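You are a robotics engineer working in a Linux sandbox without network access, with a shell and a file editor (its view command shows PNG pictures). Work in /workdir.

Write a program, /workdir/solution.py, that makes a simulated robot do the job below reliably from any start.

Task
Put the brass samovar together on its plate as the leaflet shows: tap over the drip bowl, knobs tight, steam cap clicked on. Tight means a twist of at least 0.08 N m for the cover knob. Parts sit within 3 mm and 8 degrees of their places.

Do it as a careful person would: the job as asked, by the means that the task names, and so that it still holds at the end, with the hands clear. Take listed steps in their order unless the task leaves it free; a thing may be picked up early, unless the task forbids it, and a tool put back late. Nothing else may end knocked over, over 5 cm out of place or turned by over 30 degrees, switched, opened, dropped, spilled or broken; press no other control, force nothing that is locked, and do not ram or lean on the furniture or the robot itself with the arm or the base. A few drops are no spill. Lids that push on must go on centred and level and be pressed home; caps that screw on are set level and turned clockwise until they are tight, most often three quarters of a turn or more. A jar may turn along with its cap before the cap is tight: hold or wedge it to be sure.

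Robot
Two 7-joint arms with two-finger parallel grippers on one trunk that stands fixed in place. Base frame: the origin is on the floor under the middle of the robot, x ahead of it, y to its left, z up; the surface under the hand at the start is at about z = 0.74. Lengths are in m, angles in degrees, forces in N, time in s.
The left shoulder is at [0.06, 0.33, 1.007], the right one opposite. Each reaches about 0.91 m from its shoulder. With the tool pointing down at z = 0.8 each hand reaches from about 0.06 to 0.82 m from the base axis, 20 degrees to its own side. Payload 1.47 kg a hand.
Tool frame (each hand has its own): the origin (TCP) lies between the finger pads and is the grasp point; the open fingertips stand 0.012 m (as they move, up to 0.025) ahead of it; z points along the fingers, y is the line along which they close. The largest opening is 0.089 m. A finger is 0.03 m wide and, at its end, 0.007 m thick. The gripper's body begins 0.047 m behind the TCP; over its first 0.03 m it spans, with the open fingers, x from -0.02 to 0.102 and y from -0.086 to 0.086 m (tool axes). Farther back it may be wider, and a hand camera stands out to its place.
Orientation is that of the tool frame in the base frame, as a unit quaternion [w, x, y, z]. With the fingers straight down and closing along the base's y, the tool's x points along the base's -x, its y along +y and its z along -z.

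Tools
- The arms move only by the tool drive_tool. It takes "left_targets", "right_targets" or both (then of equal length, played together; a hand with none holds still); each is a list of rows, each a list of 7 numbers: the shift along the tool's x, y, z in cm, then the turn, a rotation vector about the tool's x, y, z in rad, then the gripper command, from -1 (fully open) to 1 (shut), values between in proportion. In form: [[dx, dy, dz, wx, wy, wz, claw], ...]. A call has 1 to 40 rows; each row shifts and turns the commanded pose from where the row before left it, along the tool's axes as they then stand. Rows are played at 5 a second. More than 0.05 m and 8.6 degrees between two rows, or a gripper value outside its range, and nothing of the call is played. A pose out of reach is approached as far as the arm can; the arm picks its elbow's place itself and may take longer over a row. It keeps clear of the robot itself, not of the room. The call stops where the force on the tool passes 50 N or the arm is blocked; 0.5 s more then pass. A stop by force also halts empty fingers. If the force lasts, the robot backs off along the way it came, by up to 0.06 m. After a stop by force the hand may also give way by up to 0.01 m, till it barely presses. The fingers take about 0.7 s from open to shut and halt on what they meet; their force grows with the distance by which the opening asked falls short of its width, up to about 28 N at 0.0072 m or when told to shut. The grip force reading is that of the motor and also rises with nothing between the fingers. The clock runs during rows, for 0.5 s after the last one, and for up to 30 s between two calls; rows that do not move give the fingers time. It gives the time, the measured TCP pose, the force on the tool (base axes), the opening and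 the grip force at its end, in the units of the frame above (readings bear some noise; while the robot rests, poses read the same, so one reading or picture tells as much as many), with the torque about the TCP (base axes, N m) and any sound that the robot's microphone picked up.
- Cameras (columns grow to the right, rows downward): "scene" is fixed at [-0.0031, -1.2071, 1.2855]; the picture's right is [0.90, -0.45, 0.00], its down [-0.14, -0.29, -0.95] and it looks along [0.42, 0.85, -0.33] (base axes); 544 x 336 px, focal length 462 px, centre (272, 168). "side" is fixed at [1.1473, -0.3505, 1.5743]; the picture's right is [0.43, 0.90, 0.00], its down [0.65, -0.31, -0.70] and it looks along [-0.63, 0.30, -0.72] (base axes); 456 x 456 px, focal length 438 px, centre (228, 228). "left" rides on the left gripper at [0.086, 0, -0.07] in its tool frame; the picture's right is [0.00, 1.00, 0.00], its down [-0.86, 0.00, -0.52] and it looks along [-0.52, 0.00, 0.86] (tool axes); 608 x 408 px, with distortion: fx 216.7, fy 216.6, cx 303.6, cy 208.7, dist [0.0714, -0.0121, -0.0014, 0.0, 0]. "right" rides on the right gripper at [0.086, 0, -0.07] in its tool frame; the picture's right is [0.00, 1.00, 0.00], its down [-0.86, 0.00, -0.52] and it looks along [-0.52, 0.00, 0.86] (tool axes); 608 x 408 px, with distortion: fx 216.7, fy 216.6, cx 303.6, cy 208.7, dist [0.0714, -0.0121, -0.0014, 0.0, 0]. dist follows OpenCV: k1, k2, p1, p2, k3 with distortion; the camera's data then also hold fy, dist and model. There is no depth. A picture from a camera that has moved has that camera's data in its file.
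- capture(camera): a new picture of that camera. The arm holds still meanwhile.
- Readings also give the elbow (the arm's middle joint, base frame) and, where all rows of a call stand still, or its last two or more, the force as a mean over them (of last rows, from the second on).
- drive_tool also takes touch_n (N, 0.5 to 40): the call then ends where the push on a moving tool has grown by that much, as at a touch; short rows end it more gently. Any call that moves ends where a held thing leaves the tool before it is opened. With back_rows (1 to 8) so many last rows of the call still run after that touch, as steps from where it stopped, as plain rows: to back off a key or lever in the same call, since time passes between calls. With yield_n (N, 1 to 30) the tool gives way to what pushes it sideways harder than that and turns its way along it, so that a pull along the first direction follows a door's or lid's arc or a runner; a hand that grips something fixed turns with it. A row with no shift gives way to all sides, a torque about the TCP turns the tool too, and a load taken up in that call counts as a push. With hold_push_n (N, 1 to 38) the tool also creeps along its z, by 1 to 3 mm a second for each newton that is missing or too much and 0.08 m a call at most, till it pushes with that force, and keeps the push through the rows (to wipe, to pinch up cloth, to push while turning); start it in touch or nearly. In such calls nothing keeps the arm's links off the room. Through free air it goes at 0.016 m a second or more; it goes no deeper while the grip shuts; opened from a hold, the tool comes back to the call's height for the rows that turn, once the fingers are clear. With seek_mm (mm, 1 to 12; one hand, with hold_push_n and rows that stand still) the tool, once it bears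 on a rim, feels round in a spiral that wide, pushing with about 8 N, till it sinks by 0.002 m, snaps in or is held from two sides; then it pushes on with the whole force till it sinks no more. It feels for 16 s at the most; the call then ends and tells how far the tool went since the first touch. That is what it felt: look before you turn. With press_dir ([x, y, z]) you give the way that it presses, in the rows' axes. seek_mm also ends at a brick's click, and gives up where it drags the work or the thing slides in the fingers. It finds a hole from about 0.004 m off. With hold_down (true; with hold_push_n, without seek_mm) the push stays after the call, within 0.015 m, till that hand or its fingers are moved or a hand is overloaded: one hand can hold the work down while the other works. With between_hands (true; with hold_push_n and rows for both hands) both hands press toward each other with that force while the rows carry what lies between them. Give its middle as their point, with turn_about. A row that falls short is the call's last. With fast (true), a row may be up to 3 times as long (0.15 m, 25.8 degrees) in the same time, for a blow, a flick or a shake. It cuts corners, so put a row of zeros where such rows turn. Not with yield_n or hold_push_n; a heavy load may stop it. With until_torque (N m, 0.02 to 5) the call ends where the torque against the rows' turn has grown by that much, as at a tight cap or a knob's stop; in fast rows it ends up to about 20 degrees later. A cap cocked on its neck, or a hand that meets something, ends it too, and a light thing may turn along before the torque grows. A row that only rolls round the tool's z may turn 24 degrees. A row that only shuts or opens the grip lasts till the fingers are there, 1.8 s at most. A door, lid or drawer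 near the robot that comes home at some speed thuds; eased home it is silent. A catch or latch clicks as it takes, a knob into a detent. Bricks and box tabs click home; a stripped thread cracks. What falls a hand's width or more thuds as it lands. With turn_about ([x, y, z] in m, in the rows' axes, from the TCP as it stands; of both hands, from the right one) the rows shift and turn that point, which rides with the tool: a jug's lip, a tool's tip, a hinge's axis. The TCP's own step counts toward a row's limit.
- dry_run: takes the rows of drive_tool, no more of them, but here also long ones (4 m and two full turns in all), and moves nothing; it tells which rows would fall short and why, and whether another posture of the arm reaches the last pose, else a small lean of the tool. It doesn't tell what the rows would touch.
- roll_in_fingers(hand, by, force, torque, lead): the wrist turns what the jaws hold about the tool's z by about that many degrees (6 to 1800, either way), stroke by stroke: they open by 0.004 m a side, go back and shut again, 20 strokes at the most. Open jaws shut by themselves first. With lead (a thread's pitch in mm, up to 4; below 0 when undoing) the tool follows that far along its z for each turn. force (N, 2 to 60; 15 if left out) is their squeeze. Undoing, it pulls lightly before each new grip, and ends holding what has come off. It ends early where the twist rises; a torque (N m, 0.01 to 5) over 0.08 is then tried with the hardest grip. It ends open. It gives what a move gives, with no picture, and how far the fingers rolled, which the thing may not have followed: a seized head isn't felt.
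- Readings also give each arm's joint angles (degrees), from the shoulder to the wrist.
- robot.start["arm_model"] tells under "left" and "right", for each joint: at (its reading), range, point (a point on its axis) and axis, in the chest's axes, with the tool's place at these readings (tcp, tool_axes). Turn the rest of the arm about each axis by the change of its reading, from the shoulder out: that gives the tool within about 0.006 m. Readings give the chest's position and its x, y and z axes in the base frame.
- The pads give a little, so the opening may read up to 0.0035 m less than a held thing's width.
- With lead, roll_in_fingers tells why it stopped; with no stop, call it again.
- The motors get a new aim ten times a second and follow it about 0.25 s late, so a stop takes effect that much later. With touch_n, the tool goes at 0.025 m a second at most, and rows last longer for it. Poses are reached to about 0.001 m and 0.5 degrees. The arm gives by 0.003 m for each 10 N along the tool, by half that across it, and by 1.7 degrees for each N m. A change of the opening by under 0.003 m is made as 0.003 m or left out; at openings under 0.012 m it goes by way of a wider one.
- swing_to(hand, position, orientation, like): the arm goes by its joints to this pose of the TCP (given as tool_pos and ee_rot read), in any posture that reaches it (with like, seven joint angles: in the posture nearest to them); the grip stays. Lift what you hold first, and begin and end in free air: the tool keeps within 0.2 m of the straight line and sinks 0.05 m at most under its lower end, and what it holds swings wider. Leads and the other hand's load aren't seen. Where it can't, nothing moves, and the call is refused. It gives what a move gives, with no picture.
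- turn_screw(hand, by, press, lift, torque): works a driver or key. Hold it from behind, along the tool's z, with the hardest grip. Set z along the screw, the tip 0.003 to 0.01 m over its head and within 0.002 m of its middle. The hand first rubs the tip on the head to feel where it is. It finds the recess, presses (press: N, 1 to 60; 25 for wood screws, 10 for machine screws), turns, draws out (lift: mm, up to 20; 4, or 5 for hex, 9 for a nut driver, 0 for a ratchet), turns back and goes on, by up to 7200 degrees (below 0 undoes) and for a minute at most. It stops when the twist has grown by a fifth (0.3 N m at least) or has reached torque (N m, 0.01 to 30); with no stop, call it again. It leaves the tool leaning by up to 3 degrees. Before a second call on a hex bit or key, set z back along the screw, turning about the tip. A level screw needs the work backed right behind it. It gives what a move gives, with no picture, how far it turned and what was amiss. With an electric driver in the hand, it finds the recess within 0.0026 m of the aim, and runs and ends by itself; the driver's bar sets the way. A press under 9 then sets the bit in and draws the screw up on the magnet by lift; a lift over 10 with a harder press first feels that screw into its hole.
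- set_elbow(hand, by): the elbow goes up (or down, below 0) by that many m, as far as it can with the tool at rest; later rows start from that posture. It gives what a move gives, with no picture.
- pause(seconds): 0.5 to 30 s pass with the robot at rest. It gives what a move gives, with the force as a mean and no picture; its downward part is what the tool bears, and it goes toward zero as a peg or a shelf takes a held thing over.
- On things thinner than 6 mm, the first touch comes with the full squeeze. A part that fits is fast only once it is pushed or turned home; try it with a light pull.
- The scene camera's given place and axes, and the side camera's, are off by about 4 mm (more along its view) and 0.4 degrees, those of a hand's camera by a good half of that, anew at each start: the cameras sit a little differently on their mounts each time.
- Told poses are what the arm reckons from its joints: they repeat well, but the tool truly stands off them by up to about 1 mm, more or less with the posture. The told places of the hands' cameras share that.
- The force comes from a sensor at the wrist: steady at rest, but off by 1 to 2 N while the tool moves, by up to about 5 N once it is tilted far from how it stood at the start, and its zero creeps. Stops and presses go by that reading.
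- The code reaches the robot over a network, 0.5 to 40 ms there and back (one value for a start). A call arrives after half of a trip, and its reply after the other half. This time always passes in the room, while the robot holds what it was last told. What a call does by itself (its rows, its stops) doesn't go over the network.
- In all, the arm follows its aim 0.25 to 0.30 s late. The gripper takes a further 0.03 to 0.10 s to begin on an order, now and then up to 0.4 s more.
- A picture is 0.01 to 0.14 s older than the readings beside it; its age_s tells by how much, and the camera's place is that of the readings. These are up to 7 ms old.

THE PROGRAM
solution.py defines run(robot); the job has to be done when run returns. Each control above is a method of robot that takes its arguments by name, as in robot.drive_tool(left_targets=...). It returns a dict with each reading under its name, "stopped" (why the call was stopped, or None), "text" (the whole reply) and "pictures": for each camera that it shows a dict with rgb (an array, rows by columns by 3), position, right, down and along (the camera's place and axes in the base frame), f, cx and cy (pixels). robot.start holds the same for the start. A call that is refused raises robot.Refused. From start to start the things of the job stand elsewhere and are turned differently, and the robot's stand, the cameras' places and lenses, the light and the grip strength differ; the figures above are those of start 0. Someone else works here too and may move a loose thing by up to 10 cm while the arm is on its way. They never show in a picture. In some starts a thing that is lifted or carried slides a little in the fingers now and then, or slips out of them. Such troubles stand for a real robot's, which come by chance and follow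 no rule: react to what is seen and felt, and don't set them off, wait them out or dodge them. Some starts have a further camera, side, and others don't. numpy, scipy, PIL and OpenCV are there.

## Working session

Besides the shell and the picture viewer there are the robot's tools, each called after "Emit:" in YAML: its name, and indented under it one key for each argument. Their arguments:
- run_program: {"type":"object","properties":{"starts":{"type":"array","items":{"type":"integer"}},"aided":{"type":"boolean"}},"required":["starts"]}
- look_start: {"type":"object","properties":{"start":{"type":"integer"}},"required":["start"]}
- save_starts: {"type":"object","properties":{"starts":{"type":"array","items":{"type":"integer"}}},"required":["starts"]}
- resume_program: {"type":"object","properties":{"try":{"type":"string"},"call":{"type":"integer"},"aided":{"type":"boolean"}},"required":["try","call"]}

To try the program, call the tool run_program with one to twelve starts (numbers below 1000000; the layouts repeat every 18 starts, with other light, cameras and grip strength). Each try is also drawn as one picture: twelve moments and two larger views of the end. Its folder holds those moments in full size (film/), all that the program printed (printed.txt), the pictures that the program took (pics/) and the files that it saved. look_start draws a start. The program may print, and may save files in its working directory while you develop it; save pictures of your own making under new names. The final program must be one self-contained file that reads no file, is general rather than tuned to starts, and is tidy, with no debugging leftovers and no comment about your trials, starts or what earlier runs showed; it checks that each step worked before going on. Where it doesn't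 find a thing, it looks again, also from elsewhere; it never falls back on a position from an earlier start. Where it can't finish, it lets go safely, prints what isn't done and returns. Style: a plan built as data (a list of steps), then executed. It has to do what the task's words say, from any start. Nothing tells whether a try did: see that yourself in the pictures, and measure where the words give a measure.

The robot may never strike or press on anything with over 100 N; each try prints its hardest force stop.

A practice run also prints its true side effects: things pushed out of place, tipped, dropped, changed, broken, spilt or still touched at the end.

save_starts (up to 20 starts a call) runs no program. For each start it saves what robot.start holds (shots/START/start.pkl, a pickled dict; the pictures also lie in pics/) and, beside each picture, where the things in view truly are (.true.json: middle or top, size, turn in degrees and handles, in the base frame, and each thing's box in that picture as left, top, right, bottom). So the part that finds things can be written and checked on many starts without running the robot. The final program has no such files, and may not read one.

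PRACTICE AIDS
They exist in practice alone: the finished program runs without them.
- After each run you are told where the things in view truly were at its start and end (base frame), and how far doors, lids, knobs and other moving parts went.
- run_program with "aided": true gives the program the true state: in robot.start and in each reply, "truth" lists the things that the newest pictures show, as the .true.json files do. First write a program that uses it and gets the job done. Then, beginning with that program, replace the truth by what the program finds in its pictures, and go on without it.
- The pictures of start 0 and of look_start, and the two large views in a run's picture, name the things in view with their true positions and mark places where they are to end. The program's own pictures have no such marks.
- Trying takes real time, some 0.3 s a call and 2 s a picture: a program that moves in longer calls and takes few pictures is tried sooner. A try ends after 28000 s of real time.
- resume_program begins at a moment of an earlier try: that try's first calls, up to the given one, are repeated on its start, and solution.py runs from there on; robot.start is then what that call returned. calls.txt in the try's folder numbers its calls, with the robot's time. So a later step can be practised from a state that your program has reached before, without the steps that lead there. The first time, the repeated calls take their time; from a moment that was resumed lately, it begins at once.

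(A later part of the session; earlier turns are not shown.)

View /workdir/runs/036_start46/film.png

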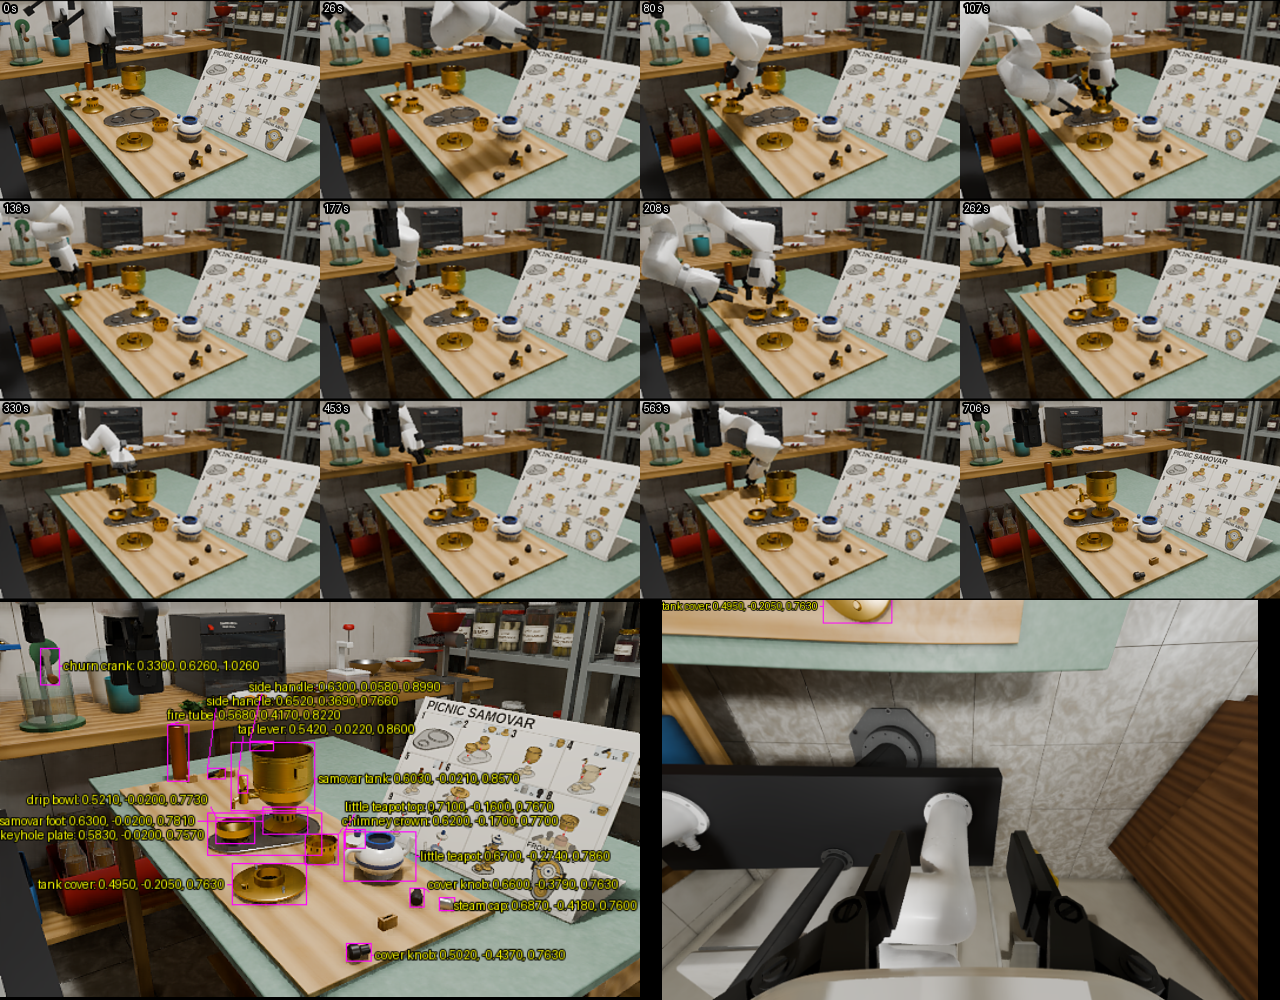

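View /workdir/runs/036_start56/film.png

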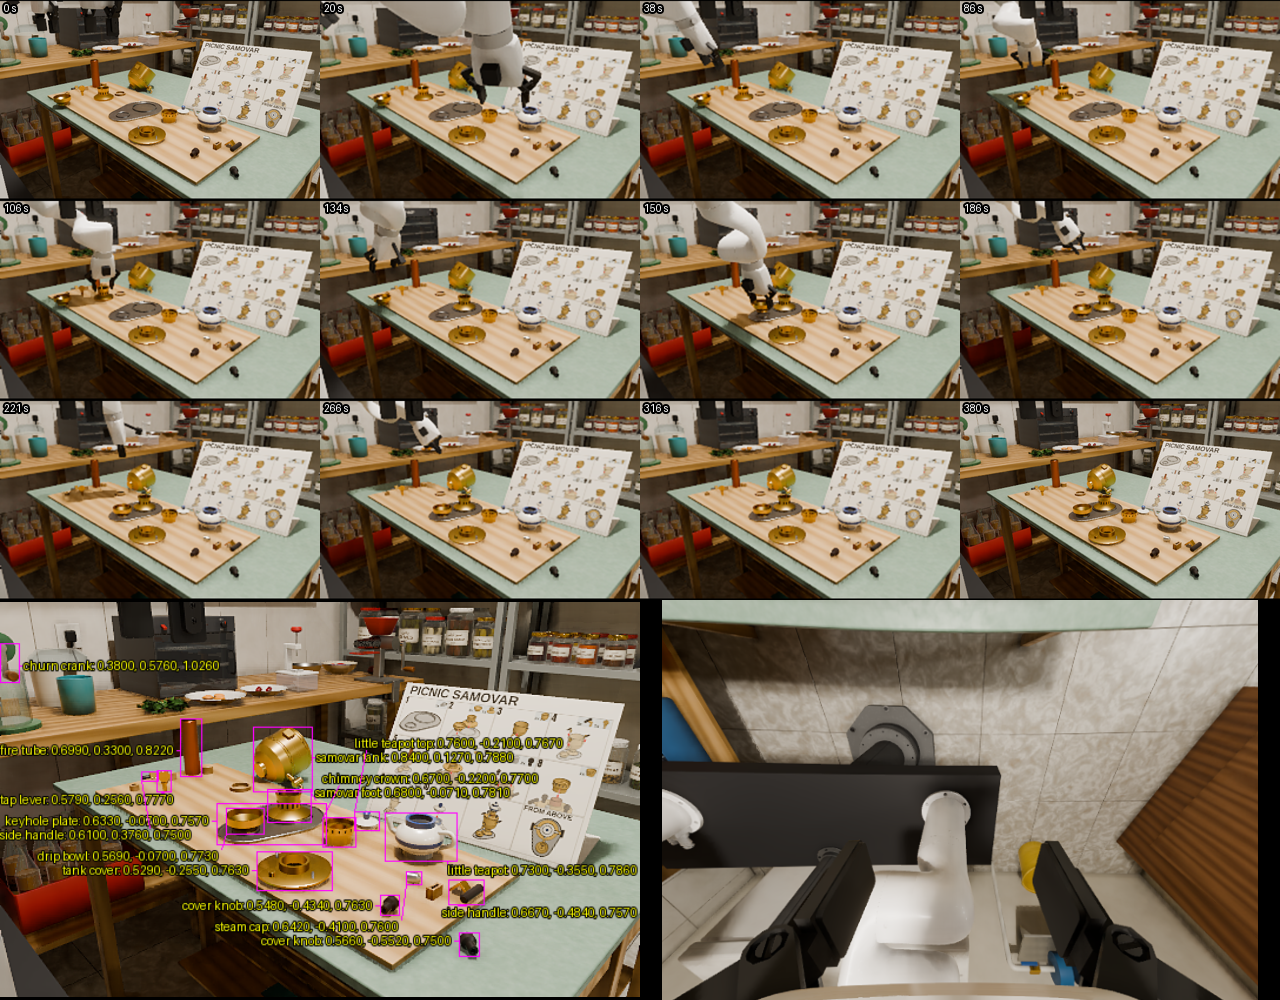

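```bash
cd /workdir; ls runs/036_start46 runs/036_start46/pics | head -30; ls runs/036_start46/pics | wc -l; tail -120 runs/036_start46/calls.txt | cut -c1-160; wc -l src/*.py; ls dev
```

```text
runs/036_start46:
calls.txt
film
film.png
pics
printed.txt
solution.py

runs/036_start46/pics:
000_left.json
000_left.png
000_right.json
000_right.png
000_scene.json
000_scene.png
000_side.json
000_side.png
004_right.json
004_right.png
008_left.json
008_left.png
010_right.json
010_right.png
013_right.json
013_right.png
015_right.json
015_right.png
017_right.json
017_right.png
019_right.json
208
211 368.1 s capture
212 369.5 s drive_tool
213 371.8 s drive_tool
214 372.8 s drive_tool
215 374.2 s drive_tool
216 377.8 s drive_tool
217 380.2 s swing_to
218 383.0 s swing_to
219 383.1 s capture
220 385.3 s swing_to
221 387.9 s swing_to
222 387.9 s capture
223 391.8 s swing_to
224 394.3 s swing_to
225 394.3 s capture
226 397.2 s swing_to
227 397.2 s capture
228 399.8 s swing_to
229 399.8 s capture
230 410.1 s swing_to
231 410.2 s capture
232 413.8 s swing_to
233 413.8 s capture
234 417.4 s swing_to
235 417.4 s capture
236 421.1 s swing_to
237 421.1 s capture
238 424.5 s swing_to
239 424.5 s capture
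240 453.2 s drive_tool
241 456.7 s swing_to
242 457.5 s swing_to
243 457.5 s capture
244 458.7 s drive_tool
245 460.4 s drive_tool
246 463.2 s drive_tool
247 465.8 s swing_to
248 468.3 s swing_to
249 468.4 s capture
250 470.8 s swing_to
251 473.3 s swing_to
252 473.3 s capture
253 476.9 s swing_to
254 479.9 s swing_to
255 479.9 s capture
256 483.6 s swing_to
257 483.6 s capture
258 507.1 s drive_tool
259 508.6 s swing_to
260 508.6 s capture
261 509.7 s drive_tool
262 511.4 s drive_tool
263 514.2 s drive_tool
264 516.9 s swing_to
265 519.5 s swing_to
266 519.5 s capture
267 521.7 s swing_to
268 524.2 s swing_to
269 524.2 s capture
270 527.8 s swing_to
271 530.8 s swing_to
272 530.8 s capture
273 534.5 s swing_to
274 534.5 s capture
275 558.3 s drive_tool
276 559.9 s swing_to
277 559.9 s capture
278 561.1 s drive_tool
279 562.8 s drive_tool
280 565.6 s drive_tool
281 568.2 s swing_to
282 570.8 s swing_to
283 570.8 s capture
284 573.2 s swing_to
285 575.8 s swing_to
286 575.8 s capture
287 579.7 s swing_to
288 582.9 s swing_to
289 582.9 s capture
290 587.9 s swing_to
291 587.9 s capture
292 614.1 s drive_tool
293 616.7 s swing_to
294 616.7 s capture
295 618.0 s drive_tool
296 619.8 s drive_tool
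297 622.5 s drive_tool
298 625.3 s swing_to
299 628.1 s swing_to
300 628.1 s capture
301 630.3 s swing_to
302 633.1 s swing_to
303 633.1 s capture
304 637.0 s swing_to
305 639.9 s swing_to
306 640.7 s swing_to
307 640.7 s capture
308 644.7 s swing_to
309 644.7 s capture
310 648.3 s swing_to
311 648.3 s capture
312 674.3 s drive_tool
313 675.4 s swing_to
314 675.4 s capture
315 676.6 s drive_tool
316 678.3 s drive_tool
317 681.1 s drive_tool
318 683.6 s swing_to
319 686.2 s swing_to
320 686.2 s capture
321 688.5 s swing_to
322 691.2 s swing_to
323 691.2 s capture
324 694.7 s swing_to
325 697.1 s swing_to
326 697.1 s capture
327 699.2 s swing_to
328 701.6 s swing_to
329 701.6 s capture
330 706.1 s swing_to
   297 src/a_geometry.py
   163 src/b_parts.py
   128 src/c_hand.py
   216 src/d_views.py
    84 src/e_room.py
   277 src/f_finding.py
   329 src/g_arm.py
   223 src/h_holds.py
   161 src/i_survey.py
    55 src/j_plan.py
   301 src/k_mover.py
   249 src/l_fitter.py
  2483 total
a.txt
b.txt
ba.py
base0.py
bd.pkl
bd.py
build.sh
c1.py
c2.py
cache_004_start0.pkl
cache_004_start14.pkl
cache_005_start0.pkl
cfg.py
crops.py
d1.py
d2.py
d3.py
d4.py
d5.py
data.py
e1.py
e2.py
e3.py
e4.py
e5.py
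e6.py
ed.py
fing0.py
fing1.py
go.sh
h.py
inst.pkl
k1.py
k2.py
k3.py
k4.py
kin1.py
lg.sh
lib.py
m1.py
mem.txt
off.py
ov.py
p1.py
params.json
pm.py
poses.pkl
prof.out
s1.py
show.py
sv.py
t1.py
t2.py
t3.py
t4.py
t5.py
t6.py
t7.py
t8.py
t9.py
tmp.py
tt.py
vis.py
w2.py
w3.py
w4.py
why.py
x1.py
x2.py
x3.py
```

```bash
cd /workdir; cat src/b_parts.py src/c_hand.py src/e_room.py
```

```text
# ---------------------------------------------------------------- the parts (millimetres)
# Each stands on its origin as it does in the finished samovar, whose tap points along -x.

FLAT_IN_YZ = pose(np.array([[0, 0, 1], [1, 0, 0], [0, 1, 0.0]]))
FLAT_IN_XZ = pose(np.array([[1, 0, 0], [0, 0, -1], [0, 1, 0.0]]))


def mirrored(half):
    return half + [(a, -b) for a, b in half[::-1]]


def rods(colour, radius, corners):
    return [rod(colour, radius, a, b) for a, b in zip(corners, corners[1:])]


def side_socket(frame):
    walls = [((-11.5, 11.5), (68.3, 71)), ((-11.5, 11.5), (59, 62.7)),
             ((-11.5, -9.3), (62.7, 68.3)), ((9.3, 11.5), (62.7, 68.3))]
    return [box('brass', xs, ys, (85.4, 106), frame) for xs, ys in walls]


PLATE = Shape(
    Solid('steel', mirrored([(69.6, 14.5), (59.2, 42), (40.2, 63.5), (17, 76.3), (-10.9, 80.9), (-39.3, 76.4),
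                             (-130.1, 50.8), (-144.5, 42.9), (-158.7, 26.9), (-165.4, 9.5)]), (0, 3.6)),
    rod('steel', 49.4, (0, 0, 3.6), (0, 0, 7.7), 46.4), rod('steel', 26.3, (-110, 0, 3.6), (-110, 0, 7.7), 22.5))
FOOT = Shape(Solid('brass', [(0, 0), (45, 0), (45, 7.6), (33, 13), (24, 19.7), (24, 36), (27, 50), (21.9, 50),
                             (20.6, 48.4), (20.6, 37), (0, 37)]))
BOWL = Shape(Solid('brass', [(0, 0), (21.4, 0), (21.4, 5), (19, 8), (36, 20), (36, 34), (32.8, 34), (32.8, 22.3),
                             (19, 7), (0, 7)]))
TANK = Shape(
    Solid('brass', [(0, 0), (20, 0), (20, 12), (27, 12), (44, 23), (54.3, 35.4), (59.8, 54.8), (59.8, 125), (57, 125),
                    (57, 55), (51.5, 36.5), (38, 22), (24, 22), (24, 33.5), (21.9, 33.5), (20.7, 32), (20.7, 22), (0, 22)]),
    *side_socket(turn(Z, 0)), *side_socket(turn(Z, 180)),
    rod('brass', 5.8, (-56, 0, 44.7), (-80, 0, 44.7)), rod('brass', 9.4, (-89, 0, 35.7), (-89, 0, 57.7), 6.6),
    *rods('brass', 3.9, [(-98, 0, 45.2), (-109.4, 0, 42.7), (-112.3, 0, 28.3)]))
HANDLE = Shape(
    Solid('brass', [(-1.7, 0), (1.7, 0), (1.7, 21.6), (16, 21.8), (16, 25.4), (-1.7, 25.4)], (-7.7, 7.7), FLAT_IN_XZ),
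    Solid('black', [(0, -25), (4.4, -25), (6.6, -22.9), (6.6, 22.9), (4.4, 25), (0, 25)], None, placed(20.7, 0, 26.6, Y)))
LEVER = Shape(
    Solid('brass', [(0, 0), (4.6, 0), (4.6, 18.2), (8, 18.2), (8, 21.3), (0, 21.3)]),
    Solid('brass', [(3, 20.5), (14.5, 33), (11, 44), (0, 50), (-11, 44), (-14.5, 33), (-3, 20.5)], (-2.7, 2.7), FLAT_IN_YZ))
TUBE = Shape(Solid('copper', [(16.6, 0), (18.3, 0), (19.8, 1.5), (19.8, 138.5), (18.3, 140), (16.6, 140)]))
COVER = Shape(
    Solid('brass', [(20.4, 7.5), (52, 5), (52, 0), (56.3, 0), (56.3, 5), (61, 5), (61, 8), (24.7, 10.5), (24.7, 23),
                    (20.4, 23)]),
    rod('steel', 2.4, (0, 46.5, 9), (0, 46.5, 20.3)), rod('steel', 2.4, (0, -46.5, 9), (0, -46.5, 20.3)),
    rod('brass', 4.9, (-43.3, 0, 9), (-43.3, 0, 17.1)))
CAP = Shape(Solid('steel', [(0, 9), (5.3, 9), (5.3, 1.5), (6.3, 0), (8.5, 0), (8.5, 16), (2.9, 21), (0, 21)]))
KNOB = Shape(Solid('black', [(0, 12), (3.3, 12), (3.3, 0), (6.3, 0), (6.3, 12.2), (10.5, 15.9), (10.5, 25.8),
                             (6.8, 30), (0, 30)]))
CROWN = Shape(Solid('brass', [(20.5, 0), (24, 0), (24, 11.4), (30, 23.2), (30, 36), (27.7, 36), (26.5, 34.5),
                              (26.5, 26), (16.8, 26), (16.8, 12), (20.5, 12)]))
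POT = Shape(
    Solid('white', [(0, 0), (25.5, 0), (25.5, 6), (31.4, 13), (37, 20), (40, 27), (41, 34), (40.6, 40), (38.6, 45.5),
                    (33.4, 52), (25.6, 58.5), (19.9, 58.5), (34, 45), (37, 34), (32, 20), (22, 9), (0, 9)]),
    rod('blue', 25.6, (0, 0, 58.5), (0, 0, 68), 19.9), rod('blue', 41.3, (0, 0, 31), (0, 0, 37), 39),
    *rods('white', 5, [(0, 39, 28.2), (0, 53.7, 36.5), (0, 62.1, 59.1)]),
    *rods('white', 4, [(0, -34, 50), (0, -56, 52), (0, -64, 42), (0, -57, 31), (0, -39, 25)]))
LID = Shape(Solid('white', [(0, 0), (19, 0), (19, 7), (24, 7), (24, 10), (7, 16.1), (0, 16.1)]),
            Solid('blue', [(0, 16.1), (6.1, 16.1), (7.4, 27.8), (3.9, 31), (0, 31)]))
BOARD = Shape(box('wood', (-170, 170), (-440, 440), (-12, 0)),
              box('wood', (-15, 13), (383, 396), (0, 20)), box('wood', (-15, 13), (-391.5, -378.5), (0, 20)),
              rod('wood', 17, (99, 380.5, 0), (99, 380.5, 15)), rod('wood', 12, (-101, 380.5, 0), (-101, 380.5, 17)),
              rod('wood', 26, (85, 217, 0), (85, 217, 9), 21))
LEAFLET = Shape(Solid('white', [(-96, 0), (96, 0), (56, 265)], (-210, 210), FLAT_IN_XZ))
PAD = Shape(box('black', (-15, 15), (0, 7.3), (-12, 0)), box('black', (-15.5, 15.5), (0, 13), (-45, -11)),
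            box('black', (-10, 10), (1, 24), (-70, -45)))


@dataclass(eq=False)
class Kind:
    """A sort of thing. cue: the colour that gives it away; turns: how many alike ways it has about its z (0: any);
    tilts: the leans about its y in which it may lie; body: so many of its first solids are round about z."""
    name: str
    shape: Shape
    cue: str
    turns: int
    tilts: tuple = (0,)
    body: int = 0

    @cached_property
    def core(self):
        """The same without what sticks out from its round body."""
        if not self.body:
            return self
        return Kind(self.name, Shape(*self.shape.solids[:self.body]), self.cue, 0, self.tilts)

    @cached_property
    def skin(self):
        return self.shape.skin(max(0.004, self.shape.radius / 7))

    @cached_property
    def rests(self):
        """The orientations in which to look for it."""
        found = []
        for tilt in self.tilts:
            period = 360 if tilt % 180 else 360 // (self.turns or 360)
            found += [turn(Z, yaw) @ turn(Y, tilt) for yaw in range(0, period, 15)]
        return np.array(found)

    @cached_property
    def symmetries(self):
        return np.array([turn(Z, angle) for angle in range(0, 360, 360 // (self.turns or 24))])

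    @cache
    def outline(self, number):
        """Forty-eight of its edge points and their directions, as seen from this one of the COMPASS directions."""
        eye = self.shape.middle + COMPASS[number] * (0.25 + self.shape.radius)
        points, ways = self.shape.edges(eye, self.shape.radius / 14)
        length = np.linalg.norm(np.cross(ways, COMPASS[number]), axis=1) * self.shape.boldness(points, ways, eye)
        chosen = np.searchsorted(np.cumsum(length), (np.arange(48) + 0.5) / 48 * length.sum())
        return points[chosen], ways[chosen]


def spread_directions(count):
    height = 1 - (2 * np.arange(count) + 1) / count
    angle = np.arange(count) * np.pi * (3 - np.sqrt(5))
    width = np.sqrt(1 - height ** 2)
    return np.stack([width * np.cos(angle), width * np.sin(angle), height], 1)


COMPASS = spread_directions(200)


@dataclass(eq=False)
class Thing:
    """at: its pose, or None while that is not known; last: the pose that it had before it was lost."""
    name: str
    kind: Kind
    at: np.ndarray = None
    last: np.ndarray = None

    @property
    def middle(self):
        return apply(self.at, self.kind.shape.middle)

    def marks(self, below=np.inf):
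        """Some thirty points spread over it, up to this height in its own frame."""
        skin = self.kind.skin[self.kind.skin[:, 2] < below]
        return apply(self.at, skin[::len(skin) // 30 + 1])

    def lose(self):
        if self.at is not None:
            self.last, self.at = self.at, None


KINDS = {kind.name: kind for kind in (
    Kind('board', BOARD, 'wood', 1),
    Kind('leaflet', LEAFLET, 'white', 1),
    Kind('pad', PAD, 'black', 1),
    Kind('plate', PLATE, 'steel', 1),
    Kind('foot', FOOT, 'brass', 0, (0, 113, 180)),
    Kind('bowl', BOWL, 'brass', 0, (0, 30, 180)),
    Kind('tank', TANK, 'brass', 1, (0, 43, 90), 1),
    Kind('handle', HANDLE, 'black', 1, (0, 22, 43, 63, 90, 120, 145, 160, 200, 270, 325)),
    Kind('lever', LEVER, 'brass', 2, (0, 85)),
    Kind('tube', TUBE, 'copper', 0, (0, 90)),
    Kind('cover', COVER, 'brass', 1, (0, 160), 1),
    Kind('cap', CAP, 'steel', 0, (0, 90, 130)),
    Kind('knob', KNOB, 'black', 0, (0, 70, 90, 130, 180)),
    Kind('crown', CROWN, 'brass', 0, (0, 29, 80, 180)),
    Kind('pot', POT, 'blue', 1, (0, 45, 100), 3),
    Kind('lid', LID, 'blue', 0, (0, 25, 130)))}
# ---------------------------------------------------------------- the hand and the arm

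OPEN = 0.0889


def fingertip(gap):
    """How far the fingertips stand ahead of the TCP at this opening."""
    return np.sqrt(0.055 ** 2 - (0.035465 - (OPEN - gap) / 2) ** 2) - 0.030


def balls(rows):
    """Rows of x, y, z and radius, from millimetres."""
    return np.array(rows, float) * MM


# One finger: y counts from its pad, z from its tip.
FINGER = balls([(x, y, z, 1.5) for y, z in ((1.5, -1.5), (5.8, -1.5), (5.8, -6.5)) for x in np.linspace(-13.5, 13.5, 7)]
               + [(x, y, z, 1.5) for y, zs in ((1.5, range(-7, -44, -6)), (11.5, range(-12, -44, -7)))
                  for z in zs for x in np.linspace(-13.5, 13.5, 5)])
HAND_BODY = balls([(x, y, -59, 13) for x in (-15, 15) for y in range(-40, 41, 16)]
                  + [(0, y, z, r) for y in (-22, 22) for z, r in ((-78, 33), (-100, 36), (-125, 36))]
                  + [(0, 0, -150, 45), (0, 0, -175, 54), (-43, 0, -91, 25), (-43, 0, -109, 25), (96, 0, -84, 27),
                     (72, 0, -100, 14), (55, 0, -110, 14)])
HAND_BULK = balls([(0, -45, -10, 30), (0, 45, -10, 30), (0, 0, -80, 55), (96, 0, -84, 27), (-43, 0, -100, 25)])


@cache
def hand_balls(gap):
    """Balls that stand for the hand at this opening (tool frame); the fingers' come first."""
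    neck = np.array([0, gap / 2 + 0.012, fingertip(gap) - 0.053, 0.012])
    corner = np.array([0, 0.042 + 0.405 * gap, -0.04 - 0.35 * gap, 0.012])
    links = np.r_[np.linspace(neck, corner, 4), [(corner + (0, 0.045, -0.088, 0.012)) / 2]]
    finger = FINGER + (0, gap / 2, fingertip(gap), 0)
    return np.r_[finger, finger * (1, -1, 1, 1), links, links * (1, -1, 1, 1), HAND_BODY]


class Chain:
    """The kinematics of one arm in the base frame; joint angles in degrees, in batches."""

    EASY = np.array([0, 10, 0, 80, 0, 55, 0.0])
    SCOPE = np.array([110, 90, 55, 110, 150, 110, 400.0])
    MARGIN = 8

    def __init__(self, model, chest):
        self.zero = np.array(model['at'])
        self.low, self.high = np.array(model['range']).T
        self.high[3] = min(self.high[3], 157)
        self.points = apply(chest, model['point'])
        self.axes = unit(np.array(model['axis']) @ chest[:3, :3].T)
        self.tool = chest @ pose(Rotation.from_matrix(np.transpose(model['tool_axes'])).as_matrix(), model['tcp'])
        self.skew = np.cross(np.eye(3), self.axes[:, None])
        spread = np.array([110, 70, 45, 68, 165, 100, 0])
        self.seeds = self.EASY + np.random.default_rng(0).uniform(-1, 1, (12000, 7)) * spread
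        self.seed_tools = np.concatenate([self.forward(part)[0] for part in np.split(self.seeds, 12)])
        self.seed_tree = cKDTree(self.features(self.seed_tools))

    @staticmethod
    def features(tools):
        return np.c_[tools[:, :3, 3] - 0.2 * tools[:, :3, 2], 0.2 * tools[:, :3, 2]]

    def forward(self, joints):
        """Tool poses, and the points and axes of all joints."""
        angles = np.radians(joints - self.zero)[..., None, None]
        links = np.zeros((len(joints), 7, 4, 4))
        links[..., :3, :3] = np.eye(3) + np.sin(angles) * self.skew + (1 - np.cos(angles)) * (self.skew @ self.skew)
        links[..., :3, 3] = self.points - np.einsum('njab,jb->nja', links[..., :3, :3], self.points)
        links[..., 3, 3] = 1
        for j in range(1, 7):
            links[:, j] = links[:, j - 1] @ links[:, j]
        points = np.einsum('njab,jb->nja', links[..., :3, :3], self.points) + links[..., :3, 3]
        return links[:, 6] @ self.tool, points, np.einsum('njab,jb->nja', links[..., :3, :3], self.axes)

    def step(self, joints, targets, damping=1e-4, wish=0):
        """The joint motion toward the targets that is nearest to wish; how far off they are; the arm's agility."""
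        tools, points, axes = self.forward(joints)
        relative = targets[:, :3, :3] @ tools[:, :3, :3].transpose(0, 2, 1)
        axis = relative[:, (2, 0, 1), (1, 2, 0)] - relative[:, (1, 2, 0), (2, 0, 1)]
        angle = np.radians(angle_between(targets, tools))[:, None]
        error = np.c_[targets[:, :3, 3] - tools[:, :3, 3], 0.2 * unit(axis) * angle]
        slopes = np.concatenate([np.cross(axes, tools[:, None, :3, 3] - points), 0.2 * axes], 2)
        normal = np.linalg.inv(slopes.transpose(0, 2, 1) @ slopes + damping * np.eye(6))
        wish = np.radians(wish + 0 * joints)
        motion = wish + (slopes @ normal @ (error - np.einsum('nj,njk->nk', wish, slopes))[..., None])[..., 0]
        return np.degrees(motion), np.linalg.norm(error, axis=1), np.trace(normal, axis1=1, axis2=2) ** -0.5

    def crowding(self, joints):
        """How far each joint has gone into the last 30 degrees of its range, with the sign of that end."""
        return np.maximum(joints - self.high + 30, 0) + np.minimum(joints - self.low - 30, 0)

    def strain(self, joints):
        stretch = np.maximum(65 - joints[..., 3], 0) / 20
        return np.sum(((joints - self.EASY) / self.SCOPE) ** 2 + (self.crowding(joints) / 25) ** 2, -1) + stretch ** 2

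    def follow(self, joints, targets, rounds=4, least_agility=0.025):
        """Move to nearby targets as the robot itself does; tells too where that goes well."""
        for _ in range(rounds):
            motion, miss, agility = self.step(joints, targets)
            joints = joints + motion * np.minimum(1, 15 / np.maximum(abs(motion).max(1, keepdims=True), 1e-9))
        inside = np.all((joints > self.low + self.MARGIN) & (joints < self.high - self.MARGIN), 1)
        return joints, inside & (miss < 0.001) & (agility > least_agility)

    def solve(self, targets, tries=3):
        """Easy postures for the targets: the joints, and the number of the target that each reaches."""
        nearest = self.seed_tree.query(self.features(targets), tries)[1].ravel()
        which = np.repeat(np.arange(len(targets)), tries)
        targets, joints = targets[which], self.seeds[nearest]
        roll = inverse(self.seed_tools[nearest]) @ targets
        sense = np.sign(self.axes[6] @ self.tool[:3, 2])
        joints[:, 6] += sense * np.degrees(np.arctan2(roll[:, 1, 0] - roll[:, 0, 1], roll[:, 0, 0] + roll[:, 1, 1]))
        for _ in range(10):
            joints = wrap(joints)
            wish = -1200 * (joints - self.EASY) / self.SCOPE ** 2 - 0.5 * self.crowding(joints)
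            motion = self.step(joints, targets, 1e-3, wish)[0]
            joints = joints + motion * np.minimum(1, 30 / np.maximum(abs(motion).max(1, keepdims=True), 1e-9))
        joints, good = self.follow(wrap(joints), targets, 3)
        return joints[good], which[good]

    LIMB_RADII = np.array([85] * 5 + [85, 75, 65, 60, 58, 58, 60, 55]) * MM

    def limbs(self, joints):
        """Tool poses and the middles of balls along the upper arm (five), forearm and wrist."""
        tools, points, axes = self.forward(joints)
        shoulder, elbow, wrist = points[:, 1], points[:, 3], points[:, 5]
        bend = wrist + axes[:, 4] * np.sum((elbow - wrist) * axes[:, 4], 1, keepdims=True) * 0.8
        corner = tools[:, :3, 3] - 0.245 * tools[:, :3, 2]
        middles = np.r_[np.linspace(shoulder, elbow, 5), [(elbow + bend) / 2], np.linspace(bend, wrist, 5),
                        [corner, corner + 0.04 * tools[:, :3, 2]]]
        return tools, middles.transpose(1, 0, 2)
# ---------------------------------------------------------------- keeping clear

FAR = 0.04


class Setback(Exception):
    """A move or a check did not come out as meant."""


class Refusal(Setback):
    """The robot declined a move."""


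class Room:
    """The table, the counter on its left, the robot's mast and the things on the table."""

    def __init__(self):
        self.table = 0.74
        self.counter = 0.52
        self.things = []
        self.missing = set()

    @property
    def ceiling(self):
        """How high the things whose places are not known may stand, apart from those that were looked for in vain."""
        heights = [min(2 * t.kind.shape.radius + 0.012, 0.16) for t in self.things if t.at is None and t not in self.missing]
        return self.table + max(heights, default=0)

    def known(self, but=None):
        """The things whose places are known, apart from one and from stand-ins of it."""
        return [t for t in self.things if t.at is not None and (but is None or t.name != but.name)]

    def drop(self, thing):
        """How far a thing is from what would bear it; below 0 where it overlaps that."""
        skin = apply(thing.at, thing.kind.skin)[None]
        return self.clearance(skin, np.zeros(skin.shape[1]), [thing])[0]

    def floors(self, place, reach):
        """The heights at which something near this place may rest."""
        around = np.array([(x, y, 0) for x in (-1, 1) for y in (-1, 1)]) * (reach + 0.01) + (*place[:2], self.table + 0.008)
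        on_board = self.clearance(around[:, None], np.zeros(1)) < 0
        return sorted({self.table + 0.012 * on for on in on_board})

    def clearance(self, middles, radii, skip=(), floor=None):
        """For each set of balls (sets, balls, 3), its least distance from anything known, up to FAR."""
        x, y, z = np.moveaxis(middles, -1, 0)
        fixed = np.minimum.reduce([z - (floor or self.table), np.hypot(x, y) - 0.05, np.maximum(self.counter - y, abs(z - 1.04) - 0.22)])
        skipped = {thing.name for thing in skip if thing}
        least = np.minimum((fixed - radii).min(1), FAR)
        low, high = (np.stack([pick(axis, 1) for axis in (x, y, z)], 1) for pick in (np.min, np.max))
        for thing in self.things:
            if thing.at is None or thing.name in skipped:
                continue
            shape = thing.kind.shape
            half = (shape.high - shape.low) / 2
            reach = abs(thing.at[:3, :3]) @ half + FAR + radii.max()
            rows = np.flatnonzero(np.all((high > thing.middle - reach) & (low < thing.middle + reach), 1))
            if len(rows):
                local = apply(inverse(thing.at), middles[rows])
                i, j = np.nonzero(np.maximum.reduce(list((abs(local - shape.middle) - half).T)).T < FAR + radii)
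                np.minimum.at(least, rows[i], shape.distance(local[i, j]) - radii[j])
        return least

    def hand_room(self, tools, gap, skip=()):
        """The hand's clearance at these poses; its fingers may come nearer to things than the rest of it."""
        hand, fingers = hand_balls(round(gap, 3)), 2 * len(FINGER)
        least = np.zeros(len(tools))
        for first in range(0, len(tools), 300):
            middles = apply_each(tools[first:first + 300], hand[:, :3])
            least[first:first + 300] = np.minimum(self.clearance(middles[:, :fingers], hand[:fingers, 3], skip),
                                                  self.clearance(middles[:, fingers:], hand[fingers:, 3], skip) / 3)
        return least


def ball_clearance(middles, radii, others):
    """For each set of balls, its least distance from the other balls (rows of x, y, z, radius), up to FAR."""
    least = np.full(len(middles), FAR)
    centres = middles.mean(1)
    spans = np.sqrt(np.einsum('nkj->nk', (middles - centres[:, None]) ** 2).max(1)) + radii.max()
    near = cdist(centres, others[:, :3]) - others[:, 3] < spans[:, None] + FAR
    for row in np.flatnonzero(near.any(1)):
        balls = others[near[row]]
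        least[row] = min(((cdist(middles[row], balls[:, :3]) - balls[:, 3]).min(1) - radii).min(), FAR)
    return least
```

```bash
cd /workdir; cat src/h_holds.py src/j_plan.py
```

```text
# ---------------------------------------------------------------- ways to take hold of a part

@dataclass(eq=False)
class Hold:
    """The pads on two sides of a centre in the part, closing along across (millimetres and degrees).
    depths: from the fingertips back to the centre; offsets: from the pads' middle line to the centre;
    leans: of the tool about across, 0 being from above; azimuths: turns of all this about the part's z;
    skews: by how much the closing pads may have to square the part up. A hold that costs over 3 is a last resort,
    and a frail one bears the part only while it stays tilted as it lies."""
    centre: tuple
    width: float
    depths: tuple
    leans: range = range(-90, 91, 15)
    offsets: tuple = (0,)
    azimuths: range = (0,)
    skews: tuple = (0,)
    across: tuple = (0, 1, 0)
    play: float = 5
    cost: float = 0
    frail: bool = False

    @property
    def gap(self):
        return min((self.width + 2 * self.play) * MM, OPEN)

    @cache
    def grips(self, kind):
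        """Where the part has room between the open fingers: the tool's poses in the part's frame
        before and after they close, and the costs."""
        found, centre = [], np.array(self.centre) * MM
        sides, down = (1, -1) if kind.turns == 1 or self.across[2] else (1,), -X if self.across[2] else -Z
        for azimuth, lean, side, depth, offset, skew in product(self.azimuths, self.leans, sides, self.depths,
                                                                self.offsets, self.skews):
            pads = turn(Z, azimuth) @ frame(side * np.array(self.across), apply(turn(self.across, lean), down), centre)
            back = shift(-offset * MM, 0, depth * MM - fingertip(self.width * MM))
            cost = self.cost + (wrap(lean) / 45) ** 2 + abs(depth - self.depths[0]) / 6 + (offset / 10) ** 2 + abs(skew) / 10
            found.append((pads @ turn(X, skew) @ back, pads @ back, cost))
        tools, held, costs = map(np.array, zip(*found))
        hand = hand_balls(round(self.gap, 3))
        clear = (kind.shape.distance(apply_each(tools, hand[:, :3])) - hand[:, 3]).min(1) > 0.0008
        return tools[clear], held[clear], costs[clear]


HALF_ROUND, ROUND = range(0, 180, 15), range(0, 360, 15)
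HOLDS = {
    'foot': [Hold((0, 0, 49), 54, (12,), play=7)],
    'bowl': [Hold((0, 0, 27), 72, (10, 6), play=7)],
    'tank': [Hold((0, 57.4, 125), 5, (28, 17), range(-10, 11, 10), azimuths=ROUND, play=7),
             Hold((0, 57.4, 115), 5, (14,), (-45, -35, -25, 25, 35, 45), azimuths=ROUND, play=7, cost=4),
             Hold((0, 66, 95.7), 23, (5,), (-90,), azimuths=(0, 180), across=(1, 0, 0), play=3.5, cost=4, frail=True)],
    'handle': [Hold((20.7, 0, 26.6), 50, (7, 4.5, 2.5), range(-180, 180, 5), (0, -6, 6, -11, 11), play=4),
               Hold((0, 0, 15), 15.4, (6, 2), range(-180, 180, 10), (0, -5, 5, -10, 10), play=3.5, cost=4),
               Hold((0, 0, 5), 15.4, (6, 3), range(120, 241, 10), (0, -6, 6, -11, 11), play=3.5, cost=4),
               Hold((0, 0, 15), 15.4, (4,), range(-180, 180, 15), (0, -8, 8), skews=(-25, -15, 15, 25), play=7, cost=4)],
    'lever': [Hold((0, 0, 39), 5.4, (3, 0, -2), offsets=(0, -8, 8), across=(1, 0, 0), play=3.5),
              Hold((0, 0, 33), 29.2, (5, 3), offsets=(0, -8, 8), play=4, cost=5)],
    'tube': [Hold((0, 0, height), 40, (12,), range(-135, 136, 15), cost=cost)
             for height, cost in ((118, 0), (130, 1), (85, 2), (55, 4))],
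    'cover': [Hold((0, 0, 18), 49.4, (5.5, 3, 0), range(-30, 31, 10), (0, -8, 8), HALF_ROUND)],
    'cap': [Hold((0, 0, 10), 17, (6, 3), offsets=(0, -5, 5, -9, 9), play=4),
            Hold((0, 0, 8), 17, (4, 2), range(-180, 180, 15), (-9, 9, -13, 13), play=2.5, cost=4),
            Hold((0, 0, 10.5), 21, (5, 3), (0,), (0, -6, 6, -11, 11), across=(0, 0, 1), play=3, cost=4)],
    'knob': [Hold((0, 0, 21), 21, (8, 5, 2), offsets=(0, -5, 5, -9, 9), play=4),
             Hold((0, 0, 21), 21, (4, 2), range(-180, 180, 15), (-9, 9, -13, 13), play=2.5, cost=4),
             Hold((0, 0, 6), 12.6, (4, 2), range(-180, 180, 15), (-10, 10, -13, 13), play=2.5, cost=4),
             Hold((0, 0, 15), 30, (6, 3), (0,), (0, -6, 6, -11, 11), across=(0, 0, 1), play=3, cost=4)],
    'crown': [Hold((0, 0, 29.5), 60, (9, 5), play=6)],
    'pot': [Hold((0, 0, 63.5), 51.2, (4, 1), range(-30, 31, 10), (0, -8, 8), HALF_ROUND),
            Hold((0, 0, 34), 82.6, (8,), range(-75, 76, 15), azimuths=(-30, -15, 0, 15, 30), across=(1, 0, 0), cost=2)],
    'lid': [Hold((0, 0, 25), 14.6, (7, 4), offsets=(0, -7, 7)), Hold((0, 0, 8.5), 48, (5, 2), cost=2)]}

# The leans about its y in which a part is set down to be taken anew, where that is not just upright.
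LAYS = {'foot': (0, 113), 'handle': (43, 60, 75, 90, 105), 'lever': (85,), 'tube': (0, 90), 'cap': (0, 90), 'knob': (0, 90)}

BACK = 0.05


@dataclass
class Stations:
    """Places where one arm can take or leave a part: for each the grip's number, the part's pose, the postures
    there, drawn back from the part and lifted with it, and a cost."""
    grip: np.ndarray
    at: np.ndarray
    joints: np.ndarray
    back: np.ndarray
    lifted: np.ndarray
    cost: np.ndarray


def roomy_grips(room, thing, at, grips, hold, lift):
    """The grips that leave room to come in open, to close and to lift: numbers, part poses, clearances."""
    if not thing.kind.turns and 1 < tilt_of(at) < 179:
        at = frame(np.cross(Z, at[:3, 2]), at[:3, 2], at[:3, 3])
    ats = at @ thing.kind.symmetries
    numbers, ats = np.repeat(np.arange(len(grips)), len(ats)), np.tile(ats, (len(grips), 1, 1))
    hand = hand_balls(round(hold.gap, 3))
    above = ((ats @ grips[numbers])[:, 2] @ np.c_[hand[:, :3], np.ones(len(hand))].T - hand[:, 3]).min(1, initial=9) > room.table
    numbers, ats, least = numbers[above], ats[above], np.full(above.sum(), 0.005)
    closed = [(hold.width * MM, 0, height) for height in np.linspace(0, lift, 4)]
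    for gap, back, height in closed + [(hold.gap, back, 0) for back in (0, 0.012, 0.03, BACK)]:
        tools = shift(Z * height) @ ats @ grips[numbers] @ shift(0, 0, -back)
        least = np.minimum(least, room.hand_room(tools, gap, [thing]))
        numbers, ats, least = (values[least > 0.0009] for values in (numbers, ats, least))
    return numbers, ats, least


def stations(arm, thing, grips, roomy, lift):
    """Those of the roomy grips at which this arm keeps clear and moves well, while the other one rests."""
    numbers, ats, least = roomy
    tools = ats @ grips[numbers]
    near = np.flatnonzero(np.linalg.norm(tools[:, :3, 3] - 0.2 * tools[:, :3, 2] - arm.shoulder, axis=1) < 0.8)
    if not len(near):
        return Stations(near, np.zeros((0, 4, 4)), *np.zeros((3, 0, 7)), near)
    joints, which = arm.chain.solve(tools[near], 3)
    which = near[which]
    back, good = arm.chain.follow(joints, tools[which] @ shift(0, 0, -BACK))
    lifted, liftable = arm.chain.follow(joints, shift(Z * lift) @ tools[which])
    good &= liftable & (np.maximum(abs(back - joints), abs(lifted - joints)).max(1, initial=0) < 35)
    resting = arm.other.body(arm.other.rest)
    for postures in (joints, back):
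        good[good] = arm.limb_clearance(postures[good], resting, [thing]) > 0.015
    which = which[good]
    return Stations(numbers[which], ats[which], joints[good], back[good], lifted[good],
                    arm.chain.strain(joints[good]) + 0.003 / least[which])


@dataclass
class Transfer:
    """How one arm takes a part so that it can leave it as wanted."""
    cost: float
    arm: Arm
    hold: Hold
    grip: np.ndarray
    at: np.ndarray
    back: np.ndarray
    held: np.ndarray = None
    rise: float = 0


def transfers(arms, thing, rise, goal, lift):
    """Ways to take a thing, raise it by rise, and lower it by lift to the goal pose; the cheapest first."""
    found = []
    for hold in HOLDS[thing.kind.name]:
        if found and hold.cost > 3 or hold.frail and (tilt_of(thing.at) < 25 or thing.at[2, :3] @ goal[2, :3] < 0.99):
            continue
        grips, held, costs = hold.grips(thing.kind)
        taking = roomy_grips(arms[0].room, thing, thing.at, grips, hold, rise)
        usable = np.unique(taking[0])
        numbers, ats, least = roomy_grips(arms[0].room, thing, goal, held[usable], hold, lift)
        leaving = usable[numbers], ats, least
        for arm in arms:
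            takes = stations(arm, thing, grips, [values[np.isin(taking[0], leaving[0])] for values in taking], rise)
            leaves = stations(arm, thing, held, [values[np.isin(leaving[0], takes.grip)] for values in leaving], lift)
            for number in np.unique(leaves.grip):
                i, j = np.flatnonzero(takes.grip == number), np.flatnonzero(leaves.grip == number)
                onward = cdist(takes.lifted[i], leaves.lifted[j], 'cityblock', w=JOINT_EFFORT) + leaves.cost[j]
                total = costs[number] + takes.cost[i] + onward.min(1) + arm.effort(takes.back[i]) / 2
                found += [Transfer(total[k], arm, hold, grips[number], takes.at[i[k]], takes.back[i[k]], held[number], rise)
                          for k in np.argsort(total)[:3]]
    return sorted(found, key=lambda transfer: transfer.cost)


# ---- pressing the cap, and turning a knob while the other hand steadies the cover

PRESS = Hold((0, 0, 21), 0, (-1.5,), (0, -10, 10), play=0), Hold((0, 0, 11), 17, (4,), offsets=(0, -5, 5), play=4)
TWIST = Hold((0, 0, 23), 21, (5,), (0, -15, 15, -30, 30, -45, 45, -60, 60), play=2)
STEADY = {name: Hold((0, 0, height), width, (5,), (-90, -75, -60, 60, 75, 90), (0, -5, 5, -9, 9), play=4)
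          for name, height, width in (('knob', 21, 21), ('cap', 11, 17))}
NOTCH = 15


def holds_in_place(arm, thing, hold):
    """The ways for an arm to take hold of a thing that stays where it is, and the postures at the thing."""
    grips, _, costs = hold.grips(thing.kind)
    found = stations(arm, thing, grips, roomy_grips(arm.room, thing, thing.at, grips, hold, 0), 0)
    costs = costs[found.grip] + found.cost
    order = np.argsort(costs)
    return [Transfer(costs[k], arm, hold, grips[found.grip[k]], found.at[k], found.back[k]) for k in order], found.joints[order]


def longest_stroke(arm, knob):
    """The best clockwise swing of this hand round an upright knob: its first hold, and its postures a NOTCH apart."""
    ways, joints = holds_in_place(arm, knob, TWIST)
    if not ways:
        return None, joints
    tools, resting = np.array([way.at @ way.grip for way in ways]), arm.other.body(arm.other.rest)
    trails, lengths, live = [joints], np.zeros(len(ways)), np.arange(len(ways))
    for count in range(1, 22):
        turned = turn(Z, -NOTCH * count, knob.middle) @ tools[live]
        joints, good = arm.chain.follow(trails[-1][live], turned)
        good &= (arm.room.hand_room(turned, TWIST.gap, [knob]) > 0.0005) & (abs(joints - trails[-1][live]).max(1, initial=0) < 30)
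        good[good] = arm.limb_clearance(joints[good], resting, [knob]) > 0.012
        trails.append(trails[-1].copy())
        trails[-1][live], live = joints, live[good]
        lengths[live] += 1
    best = np.argmin([way.cost + 150 / (length + 0.1) for way, length in zip(ways, lengths)])
    return ways[best], np.array(trails)[:int(lengths[best]) + 1, best]


def twists(arm, knob, anchors):
    """Ways for this arm to turn a knob in strokes while the other one holds one of the anchors:
    the cost, this arm's hold, the stroke's angle, the anchor, and the other arm's hold."""
    def sparse(body):
        return body[(body[:, 3] > 0.005) | (np.arange(len(body)) % 5 == 0)]

    first, postures = longest_stroke(arm, knob)
    if len(postures) < 5:
        return []
    sweep, found = np.array([sparse(arm.body(joints)) for joints in postures]), []
    for anchor in anchors:
        ways, joints = holds_in_place(arm.other, anchor, STEADY[anchor.kind.name])
        for way, posture in list(zip(ways, joints))[:300]:
            others = np.r_[sparse(arm.other.body(posture)), sparse(arm.other.body(way.back))]
            blocked = np.flatnonzero(np.r_[True, ball_clearance(sweep[..., :3], sweep[0, :, 3], others) < 0.018, True])
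            start, length = blocked[np.diff(blocked).argmax()], np.diff(blocked).max() - 2
            if length > 3:
                found.append((first.cost + way.cost + 150 / length, start, length, anchor, way))
    chosen = []
    for cost, start, length, anchor, way in sorted(found, key=lambda entry: entry[0])[:40]:
        at = turn(Z, -NOTCH * start, knob.middle) @ first.at
        back = arm.chain.follow(postures[start][None], (at @ first.grip @ shift(0, 0, -BACK))[None])[0][0]
        chosen.append((cost, Transfer(cost, arm, TWIST, first.grip, at, back), NOTCH * length, anchor, way))
    return chosen
# ---------------------------------------------------------------- the plan

@dataclass(eq=False)
class Seat:
    """Where a part goes. at: its pose on the base. In millimetres: depth, how far it sinks in; lift, from how high
    it comes; short, how far above the seat it is let go; proud, how far above it stays until pressed or turned.
    push: the force (N) with which it may be helped in; guide: what it has to go over, if not the base."""
    part: str
    base: str
    at: np.ndarray
    depth: float
    lift: float
    short: float = 0
    proud: float = 0
    push: float = 0
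    guide: str = None


# The cover goes on a little anticlockwise (degrees), since tightening the knobs takes it along.
LEAD = 1.5

SEATS = {
    'foot': Seat('foot', 'plate', placed(0, 0, 3.6), 4.5, 20, push=9),
    'drip bowl': Seat('bowl', 'plate', placed(-110, 0, 3.6), 4.5, 20, push=7),
    'tank': Seat('tank', 'foot', placed(0, 0, 38), 12, 28, push=8),
    'tap lever': Seat('lever', 'tank', placed(-89, 0, 40.5), 18, 32, short=5),
    'left handle': Seat('handle', 'tank', placed(0, 65.5, 88.4) @ turn(Z, 90), 17.6, 32),
    'right handle': Seat('handle', 'tank', placed(0, -65.5, 88.4) @ turn(Z, -90), 17.6, 32),
    'fire tube': Seat('tube', 'tank', placed(0, 0, 22), 11.5, 118, push=7),
    'cover': Seat('cover', 'tank', placed(0, 0, 120) @ turn(Z, LEAD), 5, 54, push=7, guide='fire tube'),
    'steam cap': Seat('cap', 'cover', placed(-43.3, 0, 10.6), 6.7, 20, proud=1.6, push=6),
    'left knob': Seat('knob', 'cover', placed(0, 46.5, 9.4), 11, 24, proud=4.9, push=6),
    'right knob': Seat('knob', 'cover', placed(0, -46.5, 9.4), 11, 24, proud=4.9, push=6),
    'crown': Seat('crown', 'fire tube', placed(0, 0, 128), 12, 26, push=6),
    'teapot': Seat('pot', 'crown', placed(0, 0, 26), 10, 24, push=6),
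    'teapot top': Seat('lid', 'teapot', placed(0, 0, 61), 7, 20, push=4)}

# Each step is a method of the Fitter and its arguments.
PLAN = [('survey',), ('clear',),
        ('put', 'foot'), ('put', 'drip bowl'),
        ('put', 'tank'),
        ('put', 'tap lever'), ('put', 'left handle'), ('put', 'right handle'),
        ('put', 'fire tube'),
        ('put', 'cover'),
        ('put', 'steam cap'), ('click', 'steam cap'),
        ('put', 'left knob'), ('put', 'right knob'), ('tighten', 'left knob'), ('tighten', 'right knob'),
        ('put', 'crown'),
        ('put', 'teapot'),
        ('put', 'teapot top'),
        ('inspect',)]

TRIES = 6
PITCH = 0.8 * MM
TURNS = 8
TIGHT = 0.08
```

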